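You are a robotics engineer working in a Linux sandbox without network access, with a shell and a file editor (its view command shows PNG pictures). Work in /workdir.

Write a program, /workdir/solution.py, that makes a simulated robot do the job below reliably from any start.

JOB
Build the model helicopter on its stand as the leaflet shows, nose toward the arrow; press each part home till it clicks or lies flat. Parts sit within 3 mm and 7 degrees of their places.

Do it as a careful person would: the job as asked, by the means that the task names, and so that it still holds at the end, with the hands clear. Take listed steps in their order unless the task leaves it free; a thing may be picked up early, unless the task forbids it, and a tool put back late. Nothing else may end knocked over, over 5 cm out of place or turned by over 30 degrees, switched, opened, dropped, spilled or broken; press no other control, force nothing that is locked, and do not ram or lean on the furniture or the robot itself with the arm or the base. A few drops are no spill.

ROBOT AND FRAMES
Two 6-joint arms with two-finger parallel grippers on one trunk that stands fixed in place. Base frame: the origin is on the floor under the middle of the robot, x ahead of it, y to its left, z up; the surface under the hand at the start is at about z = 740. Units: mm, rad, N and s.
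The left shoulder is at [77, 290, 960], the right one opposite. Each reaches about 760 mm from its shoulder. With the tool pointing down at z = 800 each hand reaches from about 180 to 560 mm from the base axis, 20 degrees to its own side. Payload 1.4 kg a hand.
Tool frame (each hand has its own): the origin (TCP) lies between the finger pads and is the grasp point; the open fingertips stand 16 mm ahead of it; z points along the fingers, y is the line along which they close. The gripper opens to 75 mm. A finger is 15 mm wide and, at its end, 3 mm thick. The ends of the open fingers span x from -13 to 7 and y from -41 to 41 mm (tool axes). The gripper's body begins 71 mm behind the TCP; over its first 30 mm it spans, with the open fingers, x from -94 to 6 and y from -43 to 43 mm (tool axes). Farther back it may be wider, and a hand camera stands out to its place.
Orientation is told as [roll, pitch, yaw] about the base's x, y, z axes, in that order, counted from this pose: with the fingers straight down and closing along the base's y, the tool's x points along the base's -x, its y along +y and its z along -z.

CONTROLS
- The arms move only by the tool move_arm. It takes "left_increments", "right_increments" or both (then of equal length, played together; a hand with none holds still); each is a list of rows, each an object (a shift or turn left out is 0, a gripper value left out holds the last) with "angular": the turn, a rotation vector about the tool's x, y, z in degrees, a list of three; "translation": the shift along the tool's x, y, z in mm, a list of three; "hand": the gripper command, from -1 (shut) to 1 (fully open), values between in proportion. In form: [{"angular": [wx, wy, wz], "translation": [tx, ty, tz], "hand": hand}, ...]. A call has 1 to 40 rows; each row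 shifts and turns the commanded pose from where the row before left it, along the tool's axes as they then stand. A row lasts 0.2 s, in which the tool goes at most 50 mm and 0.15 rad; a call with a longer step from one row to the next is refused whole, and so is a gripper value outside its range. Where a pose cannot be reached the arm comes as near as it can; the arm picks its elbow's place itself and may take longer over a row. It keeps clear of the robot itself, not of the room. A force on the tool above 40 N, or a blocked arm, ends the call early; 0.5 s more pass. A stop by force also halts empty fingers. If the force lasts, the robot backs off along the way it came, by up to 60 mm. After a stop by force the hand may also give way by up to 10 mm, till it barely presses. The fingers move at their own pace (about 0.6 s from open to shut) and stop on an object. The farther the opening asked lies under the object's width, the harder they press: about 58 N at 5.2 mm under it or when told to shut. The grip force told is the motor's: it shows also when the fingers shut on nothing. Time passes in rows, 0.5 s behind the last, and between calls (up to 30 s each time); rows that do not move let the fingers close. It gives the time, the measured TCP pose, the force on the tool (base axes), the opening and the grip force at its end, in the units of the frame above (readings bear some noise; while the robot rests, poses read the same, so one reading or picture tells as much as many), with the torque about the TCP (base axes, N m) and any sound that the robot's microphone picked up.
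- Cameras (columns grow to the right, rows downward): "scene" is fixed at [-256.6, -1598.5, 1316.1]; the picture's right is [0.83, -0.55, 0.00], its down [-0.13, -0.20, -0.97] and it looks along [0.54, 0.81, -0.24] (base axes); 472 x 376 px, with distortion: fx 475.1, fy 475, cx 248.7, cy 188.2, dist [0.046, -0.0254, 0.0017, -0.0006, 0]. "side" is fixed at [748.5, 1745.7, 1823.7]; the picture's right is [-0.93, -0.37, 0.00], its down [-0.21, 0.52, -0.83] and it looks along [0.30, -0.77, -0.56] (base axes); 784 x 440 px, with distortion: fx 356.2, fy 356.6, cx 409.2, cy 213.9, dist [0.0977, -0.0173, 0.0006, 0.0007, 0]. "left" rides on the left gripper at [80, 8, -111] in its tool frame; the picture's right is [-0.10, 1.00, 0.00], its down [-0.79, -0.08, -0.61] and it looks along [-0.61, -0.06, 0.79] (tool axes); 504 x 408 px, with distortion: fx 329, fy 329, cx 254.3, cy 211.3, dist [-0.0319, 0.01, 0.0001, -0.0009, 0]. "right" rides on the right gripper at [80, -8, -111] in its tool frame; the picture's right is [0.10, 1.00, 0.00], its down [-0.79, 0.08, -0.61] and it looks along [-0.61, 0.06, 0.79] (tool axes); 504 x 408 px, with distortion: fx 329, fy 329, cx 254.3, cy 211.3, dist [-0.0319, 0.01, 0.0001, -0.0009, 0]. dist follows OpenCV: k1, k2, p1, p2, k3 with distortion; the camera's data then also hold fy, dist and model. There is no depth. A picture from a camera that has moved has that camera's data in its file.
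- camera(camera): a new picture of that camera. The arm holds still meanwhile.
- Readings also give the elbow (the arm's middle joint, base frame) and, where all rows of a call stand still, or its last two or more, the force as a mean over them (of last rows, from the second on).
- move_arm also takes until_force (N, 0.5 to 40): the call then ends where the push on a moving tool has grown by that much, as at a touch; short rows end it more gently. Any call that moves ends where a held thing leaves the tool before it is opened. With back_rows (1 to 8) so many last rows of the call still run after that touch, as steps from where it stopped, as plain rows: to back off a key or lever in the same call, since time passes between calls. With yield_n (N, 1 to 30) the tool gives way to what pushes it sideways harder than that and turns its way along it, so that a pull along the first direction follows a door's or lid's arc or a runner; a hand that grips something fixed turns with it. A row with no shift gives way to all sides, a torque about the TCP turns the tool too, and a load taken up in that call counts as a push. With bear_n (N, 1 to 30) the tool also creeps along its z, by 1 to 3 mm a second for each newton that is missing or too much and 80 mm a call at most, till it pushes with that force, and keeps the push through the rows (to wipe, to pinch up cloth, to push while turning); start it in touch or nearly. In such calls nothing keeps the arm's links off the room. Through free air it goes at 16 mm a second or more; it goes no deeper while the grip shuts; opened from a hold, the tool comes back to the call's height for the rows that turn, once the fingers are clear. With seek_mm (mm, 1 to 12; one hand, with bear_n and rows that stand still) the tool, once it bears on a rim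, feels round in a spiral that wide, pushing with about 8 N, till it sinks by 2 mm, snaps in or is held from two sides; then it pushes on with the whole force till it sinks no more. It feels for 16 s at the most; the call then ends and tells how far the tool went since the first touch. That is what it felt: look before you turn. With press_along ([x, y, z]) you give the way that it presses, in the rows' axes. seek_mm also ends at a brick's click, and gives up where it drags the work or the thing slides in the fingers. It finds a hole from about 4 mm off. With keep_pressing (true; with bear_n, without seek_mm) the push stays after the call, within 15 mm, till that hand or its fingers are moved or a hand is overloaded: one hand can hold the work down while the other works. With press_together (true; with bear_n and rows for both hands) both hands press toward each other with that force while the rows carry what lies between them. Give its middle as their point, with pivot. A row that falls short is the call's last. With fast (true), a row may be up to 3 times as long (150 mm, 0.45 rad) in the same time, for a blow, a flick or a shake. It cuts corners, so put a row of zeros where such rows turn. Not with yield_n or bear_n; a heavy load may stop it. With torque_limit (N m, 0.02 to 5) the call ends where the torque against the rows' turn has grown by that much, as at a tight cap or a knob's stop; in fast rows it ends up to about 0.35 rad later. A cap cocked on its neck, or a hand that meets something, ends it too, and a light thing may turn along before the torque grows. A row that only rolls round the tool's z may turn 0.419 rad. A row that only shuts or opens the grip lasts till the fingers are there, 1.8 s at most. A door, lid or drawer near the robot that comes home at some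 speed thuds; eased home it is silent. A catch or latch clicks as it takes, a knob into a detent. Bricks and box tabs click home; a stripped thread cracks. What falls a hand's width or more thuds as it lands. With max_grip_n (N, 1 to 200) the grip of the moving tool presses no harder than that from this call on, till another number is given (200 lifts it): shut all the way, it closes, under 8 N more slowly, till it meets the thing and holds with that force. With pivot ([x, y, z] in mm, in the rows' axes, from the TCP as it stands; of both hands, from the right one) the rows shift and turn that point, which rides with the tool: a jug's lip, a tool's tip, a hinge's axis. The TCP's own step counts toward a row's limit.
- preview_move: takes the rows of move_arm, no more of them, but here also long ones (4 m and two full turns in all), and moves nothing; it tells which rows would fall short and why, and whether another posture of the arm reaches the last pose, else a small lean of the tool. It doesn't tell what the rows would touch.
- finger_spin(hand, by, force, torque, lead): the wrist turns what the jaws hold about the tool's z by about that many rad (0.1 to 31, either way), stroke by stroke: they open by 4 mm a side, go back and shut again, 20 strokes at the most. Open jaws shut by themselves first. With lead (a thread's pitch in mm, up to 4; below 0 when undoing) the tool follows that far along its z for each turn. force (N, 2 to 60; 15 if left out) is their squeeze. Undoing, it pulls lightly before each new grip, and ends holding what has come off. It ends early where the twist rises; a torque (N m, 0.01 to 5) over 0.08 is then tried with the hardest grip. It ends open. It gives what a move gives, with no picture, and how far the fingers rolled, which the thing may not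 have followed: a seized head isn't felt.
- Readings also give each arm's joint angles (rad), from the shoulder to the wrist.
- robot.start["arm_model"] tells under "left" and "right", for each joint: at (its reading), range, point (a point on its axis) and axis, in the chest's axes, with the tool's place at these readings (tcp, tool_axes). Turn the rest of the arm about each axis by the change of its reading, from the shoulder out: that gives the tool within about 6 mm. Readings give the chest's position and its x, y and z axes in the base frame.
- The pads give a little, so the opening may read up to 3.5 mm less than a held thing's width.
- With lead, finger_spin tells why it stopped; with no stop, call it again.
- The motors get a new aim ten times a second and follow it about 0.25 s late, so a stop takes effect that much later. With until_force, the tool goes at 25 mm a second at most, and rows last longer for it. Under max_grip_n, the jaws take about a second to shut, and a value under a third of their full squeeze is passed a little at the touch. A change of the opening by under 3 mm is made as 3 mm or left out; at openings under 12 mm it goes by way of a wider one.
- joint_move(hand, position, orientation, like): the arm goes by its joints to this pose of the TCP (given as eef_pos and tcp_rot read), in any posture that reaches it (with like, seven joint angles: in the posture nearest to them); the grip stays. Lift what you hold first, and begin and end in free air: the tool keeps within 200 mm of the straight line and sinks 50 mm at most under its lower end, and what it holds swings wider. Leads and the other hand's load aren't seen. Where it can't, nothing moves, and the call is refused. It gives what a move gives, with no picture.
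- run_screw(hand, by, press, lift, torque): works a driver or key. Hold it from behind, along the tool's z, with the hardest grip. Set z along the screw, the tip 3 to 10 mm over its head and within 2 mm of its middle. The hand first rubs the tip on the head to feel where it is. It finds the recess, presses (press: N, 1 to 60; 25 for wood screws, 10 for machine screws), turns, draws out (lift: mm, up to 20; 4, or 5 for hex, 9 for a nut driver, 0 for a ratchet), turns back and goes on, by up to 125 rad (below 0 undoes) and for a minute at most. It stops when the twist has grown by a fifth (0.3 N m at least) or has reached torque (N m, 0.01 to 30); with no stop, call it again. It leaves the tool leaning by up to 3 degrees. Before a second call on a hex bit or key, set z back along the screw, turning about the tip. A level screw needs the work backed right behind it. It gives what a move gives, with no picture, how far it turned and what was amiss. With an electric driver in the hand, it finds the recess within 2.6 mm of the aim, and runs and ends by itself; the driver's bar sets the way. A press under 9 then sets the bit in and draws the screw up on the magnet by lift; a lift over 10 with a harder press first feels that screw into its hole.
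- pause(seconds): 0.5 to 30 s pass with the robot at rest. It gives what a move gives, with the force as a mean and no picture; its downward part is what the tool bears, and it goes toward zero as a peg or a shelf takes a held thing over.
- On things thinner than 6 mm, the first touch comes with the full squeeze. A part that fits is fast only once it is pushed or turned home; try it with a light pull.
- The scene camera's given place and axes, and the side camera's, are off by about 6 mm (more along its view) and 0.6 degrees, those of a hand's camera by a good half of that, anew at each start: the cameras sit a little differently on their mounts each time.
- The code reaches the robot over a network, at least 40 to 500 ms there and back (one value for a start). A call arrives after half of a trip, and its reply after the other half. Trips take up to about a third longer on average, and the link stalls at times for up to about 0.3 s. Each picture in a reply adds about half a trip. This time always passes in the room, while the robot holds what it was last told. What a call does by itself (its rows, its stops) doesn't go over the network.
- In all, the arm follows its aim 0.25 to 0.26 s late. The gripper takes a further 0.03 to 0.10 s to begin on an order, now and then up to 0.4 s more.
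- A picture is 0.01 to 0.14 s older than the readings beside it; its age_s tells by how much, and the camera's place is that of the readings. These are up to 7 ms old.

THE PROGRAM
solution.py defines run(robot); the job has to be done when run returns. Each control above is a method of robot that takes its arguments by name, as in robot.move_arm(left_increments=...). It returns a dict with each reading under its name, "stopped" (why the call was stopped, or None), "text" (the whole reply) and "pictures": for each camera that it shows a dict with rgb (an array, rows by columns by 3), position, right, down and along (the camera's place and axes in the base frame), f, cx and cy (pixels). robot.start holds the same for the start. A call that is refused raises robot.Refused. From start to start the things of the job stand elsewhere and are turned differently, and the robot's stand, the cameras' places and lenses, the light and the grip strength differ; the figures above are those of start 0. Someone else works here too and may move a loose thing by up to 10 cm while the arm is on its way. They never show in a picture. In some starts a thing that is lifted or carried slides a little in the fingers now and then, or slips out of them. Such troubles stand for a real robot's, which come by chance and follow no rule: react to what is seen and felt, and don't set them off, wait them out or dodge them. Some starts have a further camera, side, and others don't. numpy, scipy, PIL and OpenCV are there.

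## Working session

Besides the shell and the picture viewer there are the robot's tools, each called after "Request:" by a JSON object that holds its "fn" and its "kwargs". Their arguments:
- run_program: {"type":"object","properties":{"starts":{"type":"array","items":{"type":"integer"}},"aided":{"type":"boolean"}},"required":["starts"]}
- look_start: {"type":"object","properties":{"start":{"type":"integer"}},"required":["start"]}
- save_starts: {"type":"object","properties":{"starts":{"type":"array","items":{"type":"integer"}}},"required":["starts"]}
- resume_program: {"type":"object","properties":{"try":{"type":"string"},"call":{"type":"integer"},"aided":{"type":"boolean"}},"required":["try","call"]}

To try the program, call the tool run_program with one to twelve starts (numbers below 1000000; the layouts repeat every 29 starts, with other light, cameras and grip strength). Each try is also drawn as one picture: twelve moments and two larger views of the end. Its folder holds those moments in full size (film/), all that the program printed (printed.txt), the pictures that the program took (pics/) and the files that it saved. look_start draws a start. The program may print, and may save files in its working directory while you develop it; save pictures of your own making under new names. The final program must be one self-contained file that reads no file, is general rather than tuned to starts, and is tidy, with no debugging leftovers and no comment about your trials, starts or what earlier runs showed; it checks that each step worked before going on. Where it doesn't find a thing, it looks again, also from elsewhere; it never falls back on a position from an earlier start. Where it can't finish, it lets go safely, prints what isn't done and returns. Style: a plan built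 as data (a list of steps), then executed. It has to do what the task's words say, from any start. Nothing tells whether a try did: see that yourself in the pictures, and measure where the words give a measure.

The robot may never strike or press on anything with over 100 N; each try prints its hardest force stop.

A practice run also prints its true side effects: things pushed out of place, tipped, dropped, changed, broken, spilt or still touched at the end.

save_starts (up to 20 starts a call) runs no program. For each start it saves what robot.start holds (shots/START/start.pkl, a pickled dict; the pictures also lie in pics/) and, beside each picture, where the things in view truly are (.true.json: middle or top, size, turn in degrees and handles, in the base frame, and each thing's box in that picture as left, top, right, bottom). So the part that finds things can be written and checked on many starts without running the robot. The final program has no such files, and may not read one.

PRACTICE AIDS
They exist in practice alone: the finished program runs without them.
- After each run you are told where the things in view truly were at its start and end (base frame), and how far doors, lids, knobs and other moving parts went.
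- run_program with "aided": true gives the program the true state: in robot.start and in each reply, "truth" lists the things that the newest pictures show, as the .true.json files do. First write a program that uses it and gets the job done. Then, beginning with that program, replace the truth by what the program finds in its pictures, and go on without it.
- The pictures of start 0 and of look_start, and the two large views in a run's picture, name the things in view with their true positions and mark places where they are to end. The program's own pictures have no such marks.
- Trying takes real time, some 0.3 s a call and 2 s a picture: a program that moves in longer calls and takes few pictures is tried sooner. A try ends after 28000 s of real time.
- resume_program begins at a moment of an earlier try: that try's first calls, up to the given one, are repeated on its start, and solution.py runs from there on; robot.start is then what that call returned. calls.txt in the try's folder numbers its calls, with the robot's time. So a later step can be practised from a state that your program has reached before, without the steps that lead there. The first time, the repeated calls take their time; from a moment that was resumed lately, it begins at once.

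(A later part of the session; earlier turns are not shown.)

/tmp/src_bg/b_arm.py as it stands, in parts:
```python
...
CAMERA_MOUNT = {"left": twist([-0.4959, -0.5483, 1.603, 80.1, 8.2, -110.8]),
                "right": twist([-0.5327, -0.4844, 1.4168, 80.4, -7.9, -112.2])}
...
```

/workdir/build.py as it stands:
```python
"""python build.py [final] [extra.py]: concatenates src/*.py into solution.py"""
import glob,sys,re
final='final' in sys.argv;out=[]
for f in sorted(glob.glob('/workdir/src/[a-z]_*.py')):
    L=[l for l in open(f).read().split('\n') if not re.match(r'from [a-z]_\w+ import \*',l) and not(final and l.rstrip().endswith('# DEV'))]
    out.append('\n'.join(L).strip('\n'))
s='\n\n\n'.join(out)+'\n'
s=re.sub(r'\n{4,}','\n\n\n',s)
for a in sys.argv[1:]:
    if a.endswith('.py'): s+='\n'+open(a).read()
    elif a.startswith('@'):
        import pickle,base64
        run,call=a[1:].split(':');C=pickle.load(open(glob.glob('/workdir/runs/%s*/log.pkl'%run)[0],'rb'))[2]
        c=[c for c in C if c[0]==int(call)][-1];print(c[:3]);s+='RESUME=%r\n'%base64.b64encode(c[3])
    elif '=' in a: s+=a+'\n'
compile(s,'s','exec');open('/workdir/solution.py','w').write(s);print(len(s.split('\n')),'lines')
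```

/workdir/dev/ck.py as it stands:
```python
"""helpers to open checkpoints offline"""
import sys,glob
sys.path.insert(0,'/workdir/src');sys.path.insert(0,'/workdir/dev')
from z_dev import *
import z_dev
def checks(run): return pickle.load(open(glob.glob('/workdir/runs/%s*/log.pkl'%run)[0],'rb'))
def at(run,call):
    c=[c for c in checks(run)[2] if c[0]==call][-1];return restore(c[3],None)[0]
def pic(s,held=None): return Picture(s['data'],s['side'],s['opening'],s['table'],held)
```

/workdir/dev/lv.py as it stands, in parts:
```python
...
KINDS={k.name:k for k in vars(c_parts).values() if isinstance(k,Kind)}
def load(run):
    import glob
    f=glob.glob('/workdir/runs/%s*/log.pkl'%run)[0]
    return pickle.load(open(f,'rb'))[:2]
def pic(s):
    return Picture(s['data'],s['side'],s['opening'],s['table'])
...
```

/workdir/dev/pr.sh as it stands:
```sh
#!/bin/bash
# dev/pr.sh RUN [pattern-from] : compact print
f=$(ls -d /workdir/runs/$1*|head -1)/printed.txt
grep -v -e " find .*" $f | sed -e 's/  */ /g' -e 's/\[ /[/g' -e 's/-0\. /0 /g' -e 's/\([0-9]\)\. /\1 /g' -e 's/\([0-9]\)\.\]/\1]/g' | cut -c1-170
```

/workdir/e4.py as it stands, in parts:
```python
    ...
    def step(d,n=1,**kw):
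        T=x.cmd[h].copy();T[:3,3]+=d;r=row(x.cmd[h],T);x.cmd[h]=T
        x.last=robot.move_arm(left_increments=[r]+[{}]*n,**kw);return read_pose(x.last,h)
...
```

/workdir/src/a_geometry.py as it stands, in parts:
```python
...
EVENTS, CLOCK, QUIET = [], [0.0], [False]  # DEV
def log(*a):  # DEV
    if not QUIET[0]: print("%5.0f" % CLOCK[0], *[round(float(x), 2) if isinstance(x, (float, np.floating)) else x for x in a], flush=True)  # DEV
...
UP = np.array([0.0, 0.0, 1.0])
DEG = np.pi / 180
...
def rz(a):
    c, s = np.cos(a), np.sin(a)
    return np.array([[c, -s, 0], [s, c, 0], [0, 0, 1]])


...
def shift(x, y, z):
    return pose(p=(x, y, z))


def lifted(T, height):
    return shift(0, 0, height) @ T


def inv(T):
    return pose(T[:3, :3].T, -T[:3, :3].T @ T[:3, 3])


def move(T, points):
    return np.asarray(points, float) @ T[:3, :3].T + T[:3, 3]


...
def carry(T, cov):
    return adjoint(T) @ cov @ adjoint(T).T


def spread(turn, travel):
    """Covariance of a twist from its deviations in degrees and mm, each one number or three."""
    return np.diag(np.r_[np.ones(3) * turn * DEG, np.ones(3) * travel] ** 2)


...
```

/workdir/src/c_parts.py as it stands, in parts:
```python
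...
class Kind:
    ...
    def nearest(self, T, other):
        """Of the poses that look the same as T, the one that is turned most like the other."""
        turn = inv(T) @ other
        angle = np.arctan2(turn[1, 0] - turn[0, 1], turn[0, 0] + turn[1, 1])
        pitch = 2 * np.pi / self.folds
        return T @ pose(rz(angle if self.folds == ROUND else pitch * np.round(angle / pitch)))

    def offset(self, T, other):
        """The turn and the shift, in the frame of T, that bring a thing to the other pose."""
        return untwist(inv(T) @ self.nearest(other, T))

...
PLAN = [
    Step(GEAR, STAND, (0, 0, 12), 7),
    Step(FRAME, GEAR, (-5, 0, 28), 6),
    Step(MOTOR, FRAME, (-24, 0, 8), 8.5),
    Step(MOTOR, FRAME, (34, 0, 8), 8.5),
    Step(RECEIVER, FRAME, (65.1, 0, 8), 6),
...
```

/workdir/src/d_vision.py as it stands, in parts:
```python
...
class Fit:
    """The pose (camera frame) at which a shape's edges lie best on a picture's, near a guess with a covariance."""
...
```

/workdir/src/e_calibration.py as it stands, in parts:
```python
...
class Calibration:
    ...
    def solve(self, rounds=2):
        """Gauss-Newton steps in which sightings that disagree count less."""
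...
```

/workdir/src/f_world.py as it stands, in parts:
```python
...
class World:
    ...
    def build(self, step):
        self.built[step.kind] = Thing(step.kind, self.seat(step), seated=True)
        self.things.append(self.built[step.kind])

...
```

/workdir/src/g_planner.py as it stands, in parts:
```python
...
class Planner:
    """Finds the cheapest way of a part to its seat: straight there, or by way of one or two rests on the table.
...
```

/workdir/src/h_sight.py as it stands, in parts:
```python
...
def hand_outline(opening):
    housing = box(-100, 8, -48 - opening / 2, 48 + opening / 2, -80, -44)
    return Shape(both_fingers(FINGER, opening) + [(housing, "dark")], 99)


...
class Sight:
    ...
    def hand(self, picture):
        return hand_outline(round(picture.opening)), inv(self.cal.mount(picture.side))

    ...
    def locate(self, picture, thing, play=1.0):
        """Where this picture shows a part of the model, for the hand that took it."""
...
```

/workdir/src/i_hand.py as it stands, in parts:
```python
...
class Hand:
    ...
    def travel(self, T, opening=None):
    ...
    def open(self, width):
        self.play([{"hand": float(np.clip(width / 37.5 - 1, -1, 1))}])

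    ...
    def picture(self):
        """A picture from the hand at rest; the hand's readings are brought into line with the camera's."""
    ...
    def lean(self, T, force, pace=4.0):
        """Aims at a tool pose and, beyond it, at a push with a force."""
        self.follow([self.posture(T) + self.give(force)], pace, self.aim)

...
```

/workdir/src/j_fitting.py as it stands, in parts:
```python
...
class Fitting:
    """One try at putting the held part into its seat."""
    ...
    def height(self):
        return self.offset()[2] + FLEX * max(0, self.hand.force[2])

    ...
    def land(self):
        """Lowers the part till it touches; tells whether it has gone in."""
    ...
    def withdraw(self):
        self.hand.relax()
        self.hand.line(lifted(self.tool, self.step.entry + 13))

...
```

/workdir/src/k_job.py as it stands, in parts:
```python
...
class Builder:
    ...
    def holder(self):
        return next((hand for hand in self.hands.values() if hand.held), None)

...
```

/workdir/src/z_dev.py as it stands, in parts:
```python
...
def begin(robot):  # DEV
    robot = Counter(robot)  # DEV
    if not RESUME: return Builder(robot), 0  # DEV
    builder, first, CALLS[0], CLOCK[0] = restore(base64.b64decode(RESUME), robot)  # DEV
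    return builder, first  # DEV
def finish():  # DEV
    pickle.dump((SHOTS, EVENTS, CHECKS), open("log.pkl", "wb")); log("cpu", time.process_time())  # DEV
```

View /workdir/v/a.png

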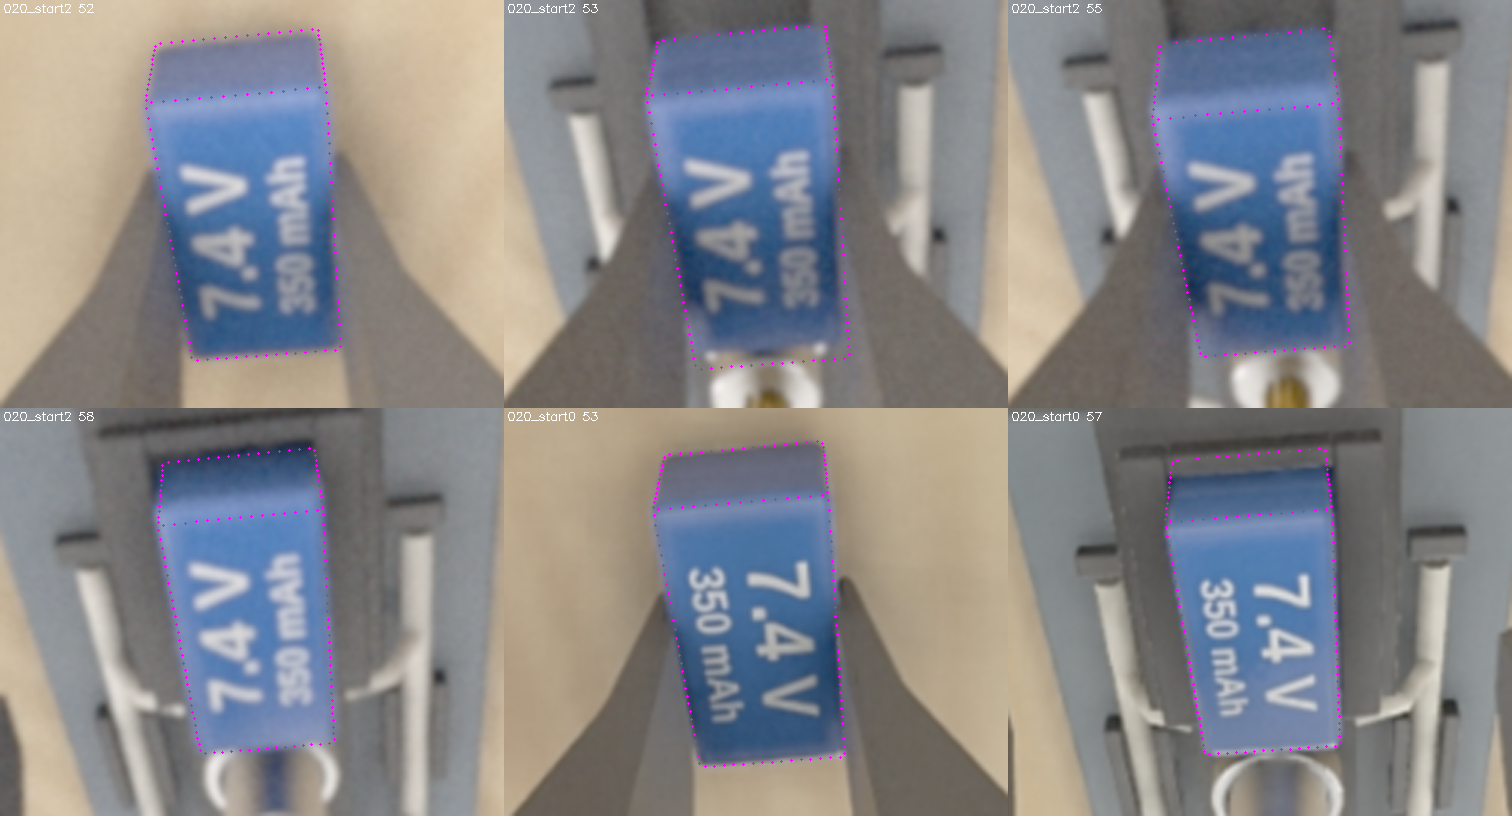

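```bash
cd /workdir && cat > dev/heldtest.py <<'EOF'
"""python dev/heldtest.py [kind..]: broad and tight in-hand fits on all logged held pictures, relative to the grip picture"""
import sys,glob,os
sys.path.insert(0,'/workdir/dev')
from lv import *
np.set_printoptions(precision=1,suppress=True,linewidth=200)
def pairs(kinds):
    for f in sorted(glob.glob('/workdir/runs/*/log.pkl')):
        run=f.split('/')[-2];S,E=load(run);A=None
        for tag,n,name,a in E:
            if kinds and name not in kinds: continue
            if tag=='grip': A=a[0][0];k=0;yield run,tag,n,KINDS[name],S[n],A
            elif tag=='held' and A is not None:
                k+=1
                if k<=3: yield run,tag,n,KINDS[name],S[n],A
if __name__=='__main__':
    line=''
    for run,tag,n,k,s,A in pairs([a for a in sys.argv[1:]]):
        p=pic(s);M=CAMERA_MOUNT[p.side];grip=inv(M@A)
        scr=[(hand_outline(round(p.opening)),inv(M),0.7)]
        tight,broad=(Fit(p,k.shape,A,carry(grip,c),scr) for c in (spread([.4,.8,.4],[.5,.2,.5]),spread([1.5,8,3],[3,.3,3])))
        c=lambda X:move(M@X,k.shape.middle)
        d=c(broad.T)-c(A);r=(M@A)[:3,:3]@k.offset(A,broad.T)[:3]/DEG
        if tag=='grip': print(line);line='%s %d %s:'%(run[1:3]+'/'+run[9:],n,k.name[:6])
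        line+=' | %.2f %.2f r%+.1f x%+.1f z%+.1f'%(tight.quality,broad.quality,r[1],d[0],d[2])
    print(line)
EOF
OMP_NUM_THREADS=1 python dev/heldtest.py
```

```text
Traceback (most recent call last):
  File "/workdir/dev/heldtest.py", line 17, in <module>
    for run,tag,n,k,s,A in pairs([a for a in sys.argv[1:]]):
                           ~~~~~^^^^^^^^^^^^^^^^^^^^^^^^^^^
  File "/workdir/dev/heldtest.py", line 9, in pairs
    for tag,n,name,a in E:
        ^^^^^^^^^^^^
ValueError: too many values to unpack (expected 4)
```

```bash
cd /workdir && sed -i "s/        run=f.split('\/')\[-2\];S,E=load(run);A=None/        run=f.split('\/')[-2];S,E=load(run);A=None\n        if run<'016': continue/" dev/heldtest.py && OMP_NUM_THREADS=1 python dev/heldtest.py
```

```text
16/0 25 landin: | 0.77 0.76 r-0.2 x-0.0 z-0.0 | 0.77 0.77 r-0.3 x-0.1 z-0.1 | 0.78 0.77 r-0.3 x-0.1 z-0.1 | 0.80 0.79 r-0.7 x-0.2 z-0.4
16/0 33 frame: | 0.77 0.79 r-0.2 x+0.1 z-0.3 | 0.77 0.78 r-0.2 x+0.2 z-0.3 | 0.76 0.77 r-0.4 x+0.2 z-0.4 | 0.75 0.76 r-0.2 x+0.1 z-0.2
16/0 41 motor: | 0.37 0.47 r+7.1 x-0.8 z-1.7 | 0.74 0.89 r+7.6 x-1.2 z+0.3 | 0.53 0.85 r+8.0 x-1.4 z+0.7 | 0.53 0.86 r+8.1 x-1.3 z+0.6
16/0 50 motor: | 0.72 0.72 r+13.2 x+1.3 z+1.5 | 0.81 0.83 r-0.8 x-0.6 z+0.8 | 0.80 0.82 r-0.6 x-0.6 z+0.8 | 0.83 0.81 r-0.4 x-0.7 z+1.1
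16/2 25 landin: | 0.69 0.69 r-0.3 x-0.0 z-0.1 | 0.74 0.74 r-0.4 x+0.1 z-0.5 | 0.73 0.72 r-0.7 x+0.1 z-0.7 | 0.71 0.71 r-0.6 x+0.1 z-0.6
16/2 32 frame: | 0.65 0.65 r+0.3 x-0.0 z+0.2 | 0.58 0.60 r-0.8 x-0.0 z-0.0 | 0.60 0.60 r-0.8 x-0.2 z+0.1 | 0.60 0.61 r-0.9 x-0.1 z+0.0
16/2 39 motor: | 0.56 0.64 r+6.9 x+1.5 z-0.4 | 0.82 0.81 r+8.5 x+0.7 z+2.3 | 0.88 0.80 r+8.4 x+0.7 z+2.2 | 0.87 0.83 r+8.4 x+0.8 z+2.1
17/0 25 landin: | 0.77 0.77 r-0.1 x+0.2 z-0.4 | 0.76 0.76 r-0.3 x+0.2 z-0.6 | 0.77 0.77 r-1.1 x-0.1 z-1.1
17/0 30 frame: | 0.76 0.78 r-0.2 x+0.8 z-1.5 | 0.76 0.78 r-0.4 x+0.7 z-1.3 | 0.73 0.77 r-0.1 x+0.7 z-1.3 | 0.70 0.75 r-0.7 x+0.6 z-1.1
17/0 36 motor: | 0.40 0.47 r+8.1 x-0.9 z-1.3 | 0.53 0.89 r+7.8 x-1.4 z+0.8 | 0.55 0.83 r+8.1 x-1.6 z+1.1 | 0.54 0.86 r+8.1 x-1.6 z+1.0
17/2 25 landin: | 0.70 0.71 r-0.3 x-0.1 z-0.1 | 0.77 0.77 r-0.5 x+0.0 z-0.4 | 0.71 0.71 r-0.9 x+0.0 z-0.5
17/2 30 frame: | 0.66 0.66 r+0.3 x-0.1 z+0.3 | 0.62 0.61 r-0.8 x-0.3 z+0.2 | 0.58 0.58 r-1.0 x-0.2 z+0.2
17/2 35 motor: | 0.59 0.66 r+7.1 x+1.4 z-0.4 | 0.80 0.80 r+7.9 x+0.5 z+1.5 | 0.83 0.81 r+7.9 x+0.6 z+1.4 | 0.75 0.80 r+8.3 x+0.6 z+1.6
17/2 41 motor: | 0.78 0.78 r+0.5 x-0.3 z+0.7 | 0.72 0.80 r+3.4 x+0.7 z-1.0 | 0.71 0.79 r+3.1 x+1.0 z-1.5 | 0.38 0.55 r+1.7 x+5.8 z-2.1
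17/2 47 receiv: | 0.71 0.75 r-1.0 x-1.1 z+1.8 | 0.56 0.63 r-0.2 x-1.7 z+2.4 | 0.52 0.55 r+1.7 x+0.4 z-0.3 | 0.51 0.48 r-0.3 x+1.8 z-2.6
20/0 25 landin: | 0.77 0.77 r-0.1 x+0.0 z-0.1 | 0.76 0.76 r-0.3 x+0.0 z-0.3
20/0 30 frame: | 0.78 0.78 r-0.3 x+0.0 z-0.1 | 0.79 0.81 r-0.5 x+0.3 z-0.6
20/0 35 motor: | 0.29 0.47 r+7.1 x-0.5 z-2.1 | 0.80 0.85 r+8.0 x-0.7 z-0.1 | 0.91 0.84 r-4.0 x-1.7 z-2.2 | 0.77 0.88 r+7.5 x-1.1 z+0.3
20/0 42 motor: | 0.69 0.72 r+12.5 x+0.9 z+2.0 | 0.79 0.79 r-1.2 x-1.1 z+1.5
20/0 47 receiv: | 0.74 0.70 r-0.9 x-0.1 z+0.1 | 0.88 0.89 r+1.5 x+0.2 z-0.3 | 0.88 0.88 r+1.7 x+0.2 z-0.4
20/0 53 batter: | 0.83 0.82 r+0.9 x-0.0 z+0.1 | 0.74 0.84 r+7.0 x+1.4 z-2.5 | 0.73 0.83 r+6.4 x+1.4 z-2.5
20/0 59 main s: | 0.52 0.62 r-1.0 x-1.9 z+2.4 | 0.55 0.61 r+1.3 x+0.8 z-2.0
20/0 64 canopy: | 0.80 0.82 r-0.5 x+0.1 z-0.2 | 0.83 0.82 r-0.5 x+0.2 z-0.3
20/0 69 tail b: | 0.68 0.68 r-0.0 x+0.2 z-0.4 | 0.73 0.72 r+0.0 x+0.2 z-0.5
20/0 73 tail b: | 0.68 0.68 r+0.0 x-0.1 z+0.2 | 0.76 0.76 r-0.0 x+0.2 z-0.5
20/2 25 landin: | 0.69 0.69 r-0.5 x-0.1 z-0.1 | 0.79 0.79 r-0.7 x-0.0 z-0.3 | 0.80 0.79 r-1.2 x-0.1 z-0.4
20/2 31 frame: | 0.66 0.65 r+0.3 x-0.1 z+0.3 | 0.60 0.62 r-2.2 x-0.1 z+2.4
20/2 36 motor: | 0.55 0.68 r+5.9 x+1.5 z-0.5 | 0.74 0.80 r+7.5 x+0.5 z+1.8
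20/2 41 motor: | 0.77 0.71 r+1.5 x+0.1 z-0.0 | 0.78 0.75 r+2.2 x+0.3 z-0.6
20/2 46 receiv: | 0.75 0.76 r-0.1 x-0.8 z+1.3 | 0.65 0.67 r+0.3 x-0.6 z+1.1 | 0.59 0.61 r+0.5 x-0.3 z+0.6
20/2 52 batter: | 0.59 0.78 r+4.4 x-0.0 z-0.8 | 0.61 0.74 r+7.1 x+1.2 z-3.0 | 0.63 0.67 r-1.2 x-1.2 z+1.6 | 0.64 0.63 r-0.6 x-0.2 z+0.2
```

```bash
cd /workdir
cat > e7.py <<'EOF'
def run(robot):
    b, first = begin(robot); step = PLAN[first]; hand = b.holder()
    pick = Planner(b.world, step, held=hand.held).solve()[1][0]
    hand.travel(lifted(pick.tool, step.entry + 12))
    def look():
        QUIET[0] = True
        T = step.kind.nearest(b.sight.locate(hand.picture(), b.world.built[step.host], 2) @ step.seat, pick.part)
        QUIET[0] = False
        return T
    D = []
    for touch, e in ((3, (4.5, 0)), (1.5, (4.5, 0)), (3, (0, 4.5))):
        seat = look()
        f = Fitting(hand, step, seat @ shift(*e, 0)); globals()["TOUCH"] = touch
        QUIET[0] = True; f.land(); QUIET[0] = False
        rim, push = f.height(), touch
        log("touch", touch, "rim", rim)
        for drag in (0, 0.7, 1.4):
            for a in (0, 180, 90, 270, 0):
                way = rz(a * DEG)[:, 0]; spot = 2.0 * way
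                hand.lean(shift(*spot) @ lifted(f.tool, rim), drag * way - push * UP)
                reading, F = f.offset(), hand.force
                true = (hand.T @ inv(hand.held.grip) - look() @ shift(*e, 0))[:3, 3]
                log(drag, a, "read", reading, "true", true, "F", F)
                D.append((touch, drag, a, reading, true, F, hand.q))
                push += 0.5 * (touch - F[2])
        f.withdraw()
    pickle.dump(D, open("d.pkl", "wb")); finish()
EOF
python build.py @020_start0:181 e7.py
```

```text
(181, 'motor', True)
1808 lines
```

Request:
{"fn": "resume_program", "kwargs": {"try": "020_start0", "call": 181}}

```text
start 0: the program ran to its end; ended at 472 s after 113 calls; force stops 0; side effects: mh motor1 is still touched; picture: runs/021_start0/film.png
truly, at the start (base frame, mm): building stand middle [475.0, -10.0, 749.0], turned -90.0 degrees; flight battery middle [559.0, 420.0, 749.0], turned -98.0 degrees; swashplate middle [281.0, -204.0, 746.0], turned 137.0 degrees; lower rotor middle [628.0, 119.0, 747.0], turned -93.0 degrees; rotor spacer middle [568.0, 37.0, 749.0], turned -140.0 degrees; upper rotor middle [649.0, -174.0, 747.0], turned -93.0 degrees; landing gear middle [357.0, 197.0, 757.0], turned 132.0 degrees; helicopter frame middle [526.0, 211.0, 758.0], turned -80.0 degrees; motor middle [346.0, -267.0, 749.0], turned 82.0 degrees; motor middle [475.0, -350.0, 749.0], turned 86.0 degrees; main shaft middle [566.0, -383.0, 756.0], turned 164.0 degrees; receiver middle [551.0, -151.0, 749.0], turned 91.0 degrees; tail boom middle [410.0, -190.0, 757.0], turned 169.0 degrees; canopy middle [473.0, 423.0, 761.0], turned 73.0 degrees; flybar middle [346.0, -20.0, 749.0], turned 119.0 degrees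; shaft block middle [572.0, -280.0, 755.0], turned -90.0 degrees
truly, at the end (base frame, mm): building stand middle [475.0, -10.0, 749.0], turned -90.0 degrees; flight battery middle [559.0, 420.0, 749.0], turned -98.0 degrees; swashplate middle [281.0, -204.0, 746.0], turned 137.0 degrees; lower rotor middle [628.0, 119.0, 747.0], turned -93.0 degrees; rotor spacer middle [568.0, 37.0, 749.0], turned -140.0 degrees; upper rotor middle [649.0, -174.0, 747.0], turned -93.0 degrees; landing gear middle [475.0, -10.0, 769.0], turned 90.0 degrees; helicopter frame middle [475.0, -5.0, 798.0], turned -89.0 degrees; motor middle [475.0, 19.0, 807.0], turned 77.0 degrees; motor middle [477.0, -41.0, 816.0], turned -75.0 degrees; main shaft middle [566.0, -383.0, 756.0], turned 164.0 degrees; receiver middle [551.0, -151.0, 749.0], turned 91.0 degrees; tail boom middle [410.0, -190.0, 757.0], turned 169.0 degrees; canopy middle [473.0, 423.0, 761.0], turned 73.0 degrees; flybar middle [346.0, -20.0, 749.0], turned 119.0 degrees; shaft block middle [572.0, -280.0, 755.0], turned -90.0 degrees
e [-1.4  0.5 11. ] F [-2.  -1.3  2.9]
  399 1.4 270 read [-0.3 -4.8  9.7] true [-1.3 -1.4 11.1] F [-0.1  1.6  3.1]
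  401 1.4 0 read [ 3.7 -2.4  9.8] true [ 2.5 -0.4 10.9] F [-1.4 -0.7  2.8]
  411 touch 1.5 rim 10.53
  412 0 0 read [-0.1  0.2 10. ] true [-0.1  0.4 10.6] F [-1.6  0.1  1.8]
  413 0 180 read [-0.3  0.8 10.5] true [-0.2  0.5 11. ] F [ 2.7 -0.4  1.4]
  415 0 90 read [-0.1  1.2 10.2] true [-0.   0.9 10.8] F [-2.2 -0.7  2.1]
  416 0 270 read [ 0.2 -0.1 10.7] true [ 0.3  0.2 11.1] F [0.1 0.6 0.4]
  417 0 0 read [ 0.1  0.9 10.5] true [-0.1  0.8 11.1] F [-0.8 -0.9  2. ]
  419 0.7 0 read [ 1.9  0.4 10. ] true [ 1.6  0.3 10.6] F [-0.5 -0.7  1. ]
  421 0.7 180 read [-1.8  0.8 10.1] true [-0.9  0.5 10.8] F [ 0.1 -0.6  2.4]
  422 0.7 90 read [-0.4  2.4 10.7] true [ 0.1  1.8 11.1] F [-1.6 -1.   1.1]
  424 0.7 270 read [-0.1 -0.2 10.4] true [-1.   1.3 11.2] F [-1.5  0.3  1.3]
  426 0.7 0 read [ 1.8  1.  10.2] true [ 1.   1.7 10.9] F [-2.4 -0.2  1.1]
  427 1.4 0 read [ 3.6  0.5 10.3] true [ 2.4  1.9 11.1] F [-0.6 -0.2  2.5]
  429 1.4 180 read [-6.1  1.4 10.2] true [-4.9  1.1 10.7] F [-0.1 -0.2  1.8]
  431 1.4 90 read [-1.4  5.   9.4] true [-1.1  4.3  9.6] F [-1.8 -0.7  0.5]
  433 1.4 270 read [-0.6  0.7  4.5] true [-1.5  3.   5.4] F [2.1 3.  0.4]
  435 1.4 0 read [1.1 1.7 2.8] true [-0.2  3.5  3.5] F [-2.5  0.6  0.9]
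  445 touch 3 rim 10.64
  446 0 0 read [ 0.3 -0.5  9.7] true [ 0.8 -0.2 11. ] F [-1.9  0.2  3.2]
  448 0 180 read [-0.4 -0.   9.8] true [ 0.3 -0.4 10.9] F [ 2.8 -0.   3.5]
  449 0 90 read [-0.8  1.   9.5] true [ 0.3  0.  10.4] F [-2.2 -0.5  3.5]
  450 0 270 read [-0.1 -1.2 10.4] true [ 0.3 -0.7 11.5] F [-0.4  0.7  1.9]
  452 0 0 read [-0.  -0.6  9.4] true [ 0.5 -0.5 10.5] F [-3.4  0.2  3.7]
  453 0.7 0 read [ 0.9 -1.1  9.9] true [ 0.3 -0.7 11.1] F [-0.7 -0.4  3.4]
  455 0.7 180 read [-1.4  0.5  9.9] true [ 0.5 -0.6 10.8] F [1.5 0.3 2.5]
  457 0.7 90 read [-0.5  1.5  9.9] true [ 0.9 -0.1 10.8] F [-0.8 -0.8  2.6]
  458 0.7 270 read [ 0.3 -1.8  9.8] true [ 0.5 -1.  11. ] F [-2.3  0.8  3.4]
  460 0.7 0 read [ 1.2 -1.  10. ] true [ 1.1 -1.1 10.9] F [-0.9 -0.9  3. ]
  462 1.4 0 read [ 2.2 -1.1 10.2] true [ 1.8 -1.  11.1] F [ 0.5 -0.8  2.8]
  464 1.4 180 read [-2.2  0.7  9.8] true [-0.  -1.  10.8] F [ 1.4 -0.2  2.6]
  465 1.4 90 read [-1.3  1.3  9.7] true [ 0.  -0.8 10.6] F [ 1.  -1.5  3.9]
  467 1.4 270 read [ 0.2 -2.5  9.5] true [ 0.4 -1.6 10.8] F [1.9 1.  2.9]
  469 1.4 0 read [ 2.5 -1.5  9.9] true [ 2.  -1.3 10.9] F [-2.  -0.3  3. ]
  472 cpu 4.75
```

```bash
cd /workdir && dev/pr.sh 021_start0 | head -16 | cut -c1-100; head -3 runs/021_start0/calls.txt; tail -1 runs/021_start0/calls.txt
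```

```text
 377 touch 3 rim 10.57
 378 0 0 read [-0.3 -1.1 9.7] true [-1.2 1.8 10.8] F [-1.9 0.9 3.3]
 380 0 180 read [-0.7 -0.7 10 ] true [-1.8 1.8 11 ] F [2.9 0.4 3 ]
 381 0 90 read [-0.9 0 10 ] true [-1.3 1.8 11 ] F [-2.4 0.3 3.1]
 382 0 270 read [-0.6 -0.8 9.7] true [-1.3 2.1 10.8] F [0.5 1.4 2.5]
 384 0 0 read [-0.4 -0.7 9.7] true [-1.6 2 10.8] F [-3.2 0.3 3.5]
 385 0.7 0 read [0.3 -1 10.4] true [-1.3 1.7 11.5] F [0.2 -0.3 2.8]
 387 0.7 180 read [-2.2 -0.2 9.8] true [-2.2 1.7 10.9] F [2.5 0.1 2.2]
 388 0.7 90 read [-1.9 0.8 9.5] true [-2 1.7 10.6] F [-1.4 -0.5 3.3]
 390 0.7 270 read [-1.1 -2.5 9.8] true [-2.1 0.9 11.3] F [-2.1 1.7 3.5]
 392 0.7 0 read [0.1 -2.5 9.9] true [-1.6 0.2 11.2] F [-0.5 -0.9 3.8]
 393 1.4 0 read [2.5 -2.3 9.9] true [0.6 0.3 10.9] F [0.1 -0.2 2.3]
 396 1.4 180 read [-2.8 -0.8 9.6] true [-1.8 -0.1 10.3] F [3.5 -0.1 3 ]
 397 1.4 90 read [-1.6 0.2 10.2] true [-1.4 0.5 11 ] F [-2 -1.3 2.9]
 399 1.4 270 read [-0.3 -4.8 9.7] true [-1.3 -1.4 11.1] F [-0.1 1.6 3.1]
 401 1.4 0 read [3.7 -2.4 9.8] true [2.5 -0.4 10.9] F [-1.4 -0.7 2.8]
1 5.8 s move_arm
2 12.0 s move_arm
3 12.1 s camera
294 472.2 s move_arm
```

```bash
cd /workdir && ls && wc -l src/*.py && cat build.py
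```

```text
an.py
ba.py
build.py
cal0.py
cal_left.npy
cal_right.npy
dev
e1.py
e2.py
e3.py
e4.py
e5.py
e6.py
e7.py
geo.py
info.pkl
kin.py
mdl.py
old
ortho.py
ov.py
pics
runs
shots
solution.py
src
start0
state.pkl
tl.py
v
xlib.py
  207 src/a_geometry.py
   59 src/b_arm.py
  189 src/c_parts.py
  249 src/d_vision.py
   97 src/e_calibration.py
   81 src/f_world.py
  184 src/g_planner.py
  173 src/h_sight.py
  177 src/i_hand.py
   77 src/j_fitting.py
  247 src/k_job.py
   27 src/z_dev.py
 1767 total
"""python build.py [final] [extra.py]: concatenates src/*.py into solution.py"""
import glob,sys,re
final='final' in sys.argv;out=[]
for f in sorted(glob.glob('/workdir/src/[a-z]_*.py')):
    L=[l for l in open(f).read().split('\n') if not re.match(r'from [a-z]_\w+ import \*',l) and not(final and l.rstrip().endswith('# DEV'))]
    out.append('\n'.join(L).strip('\n'))
s='\n\n\n'.join(out)+'\n'
s=re.sub(r'\n{4,}','\n\n\n',s)
for a in sys.argv[1:]:
    if a.endswith('.py'): s+='\n'+open(a).read()
    elif a.startswith('@'):
        import pickle,base64
        run,call=a[1:].split(':');C=pickle.load(open(glob.glob('/workdir/runs/%s*/log.pkl'%run)[0],'rb'))[2]
        c=[c for c in C if c[0]==int(call)][-1];print(c[:3]);s+='RESUME=%r\n'%base64.b64encode(c[3])
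    elif '=' in a: s+=a+'\n'
compile(s,'s','exec');open('/workdir/solution.py','w').write(s);print(len(s.split('\n')),'lines')
```

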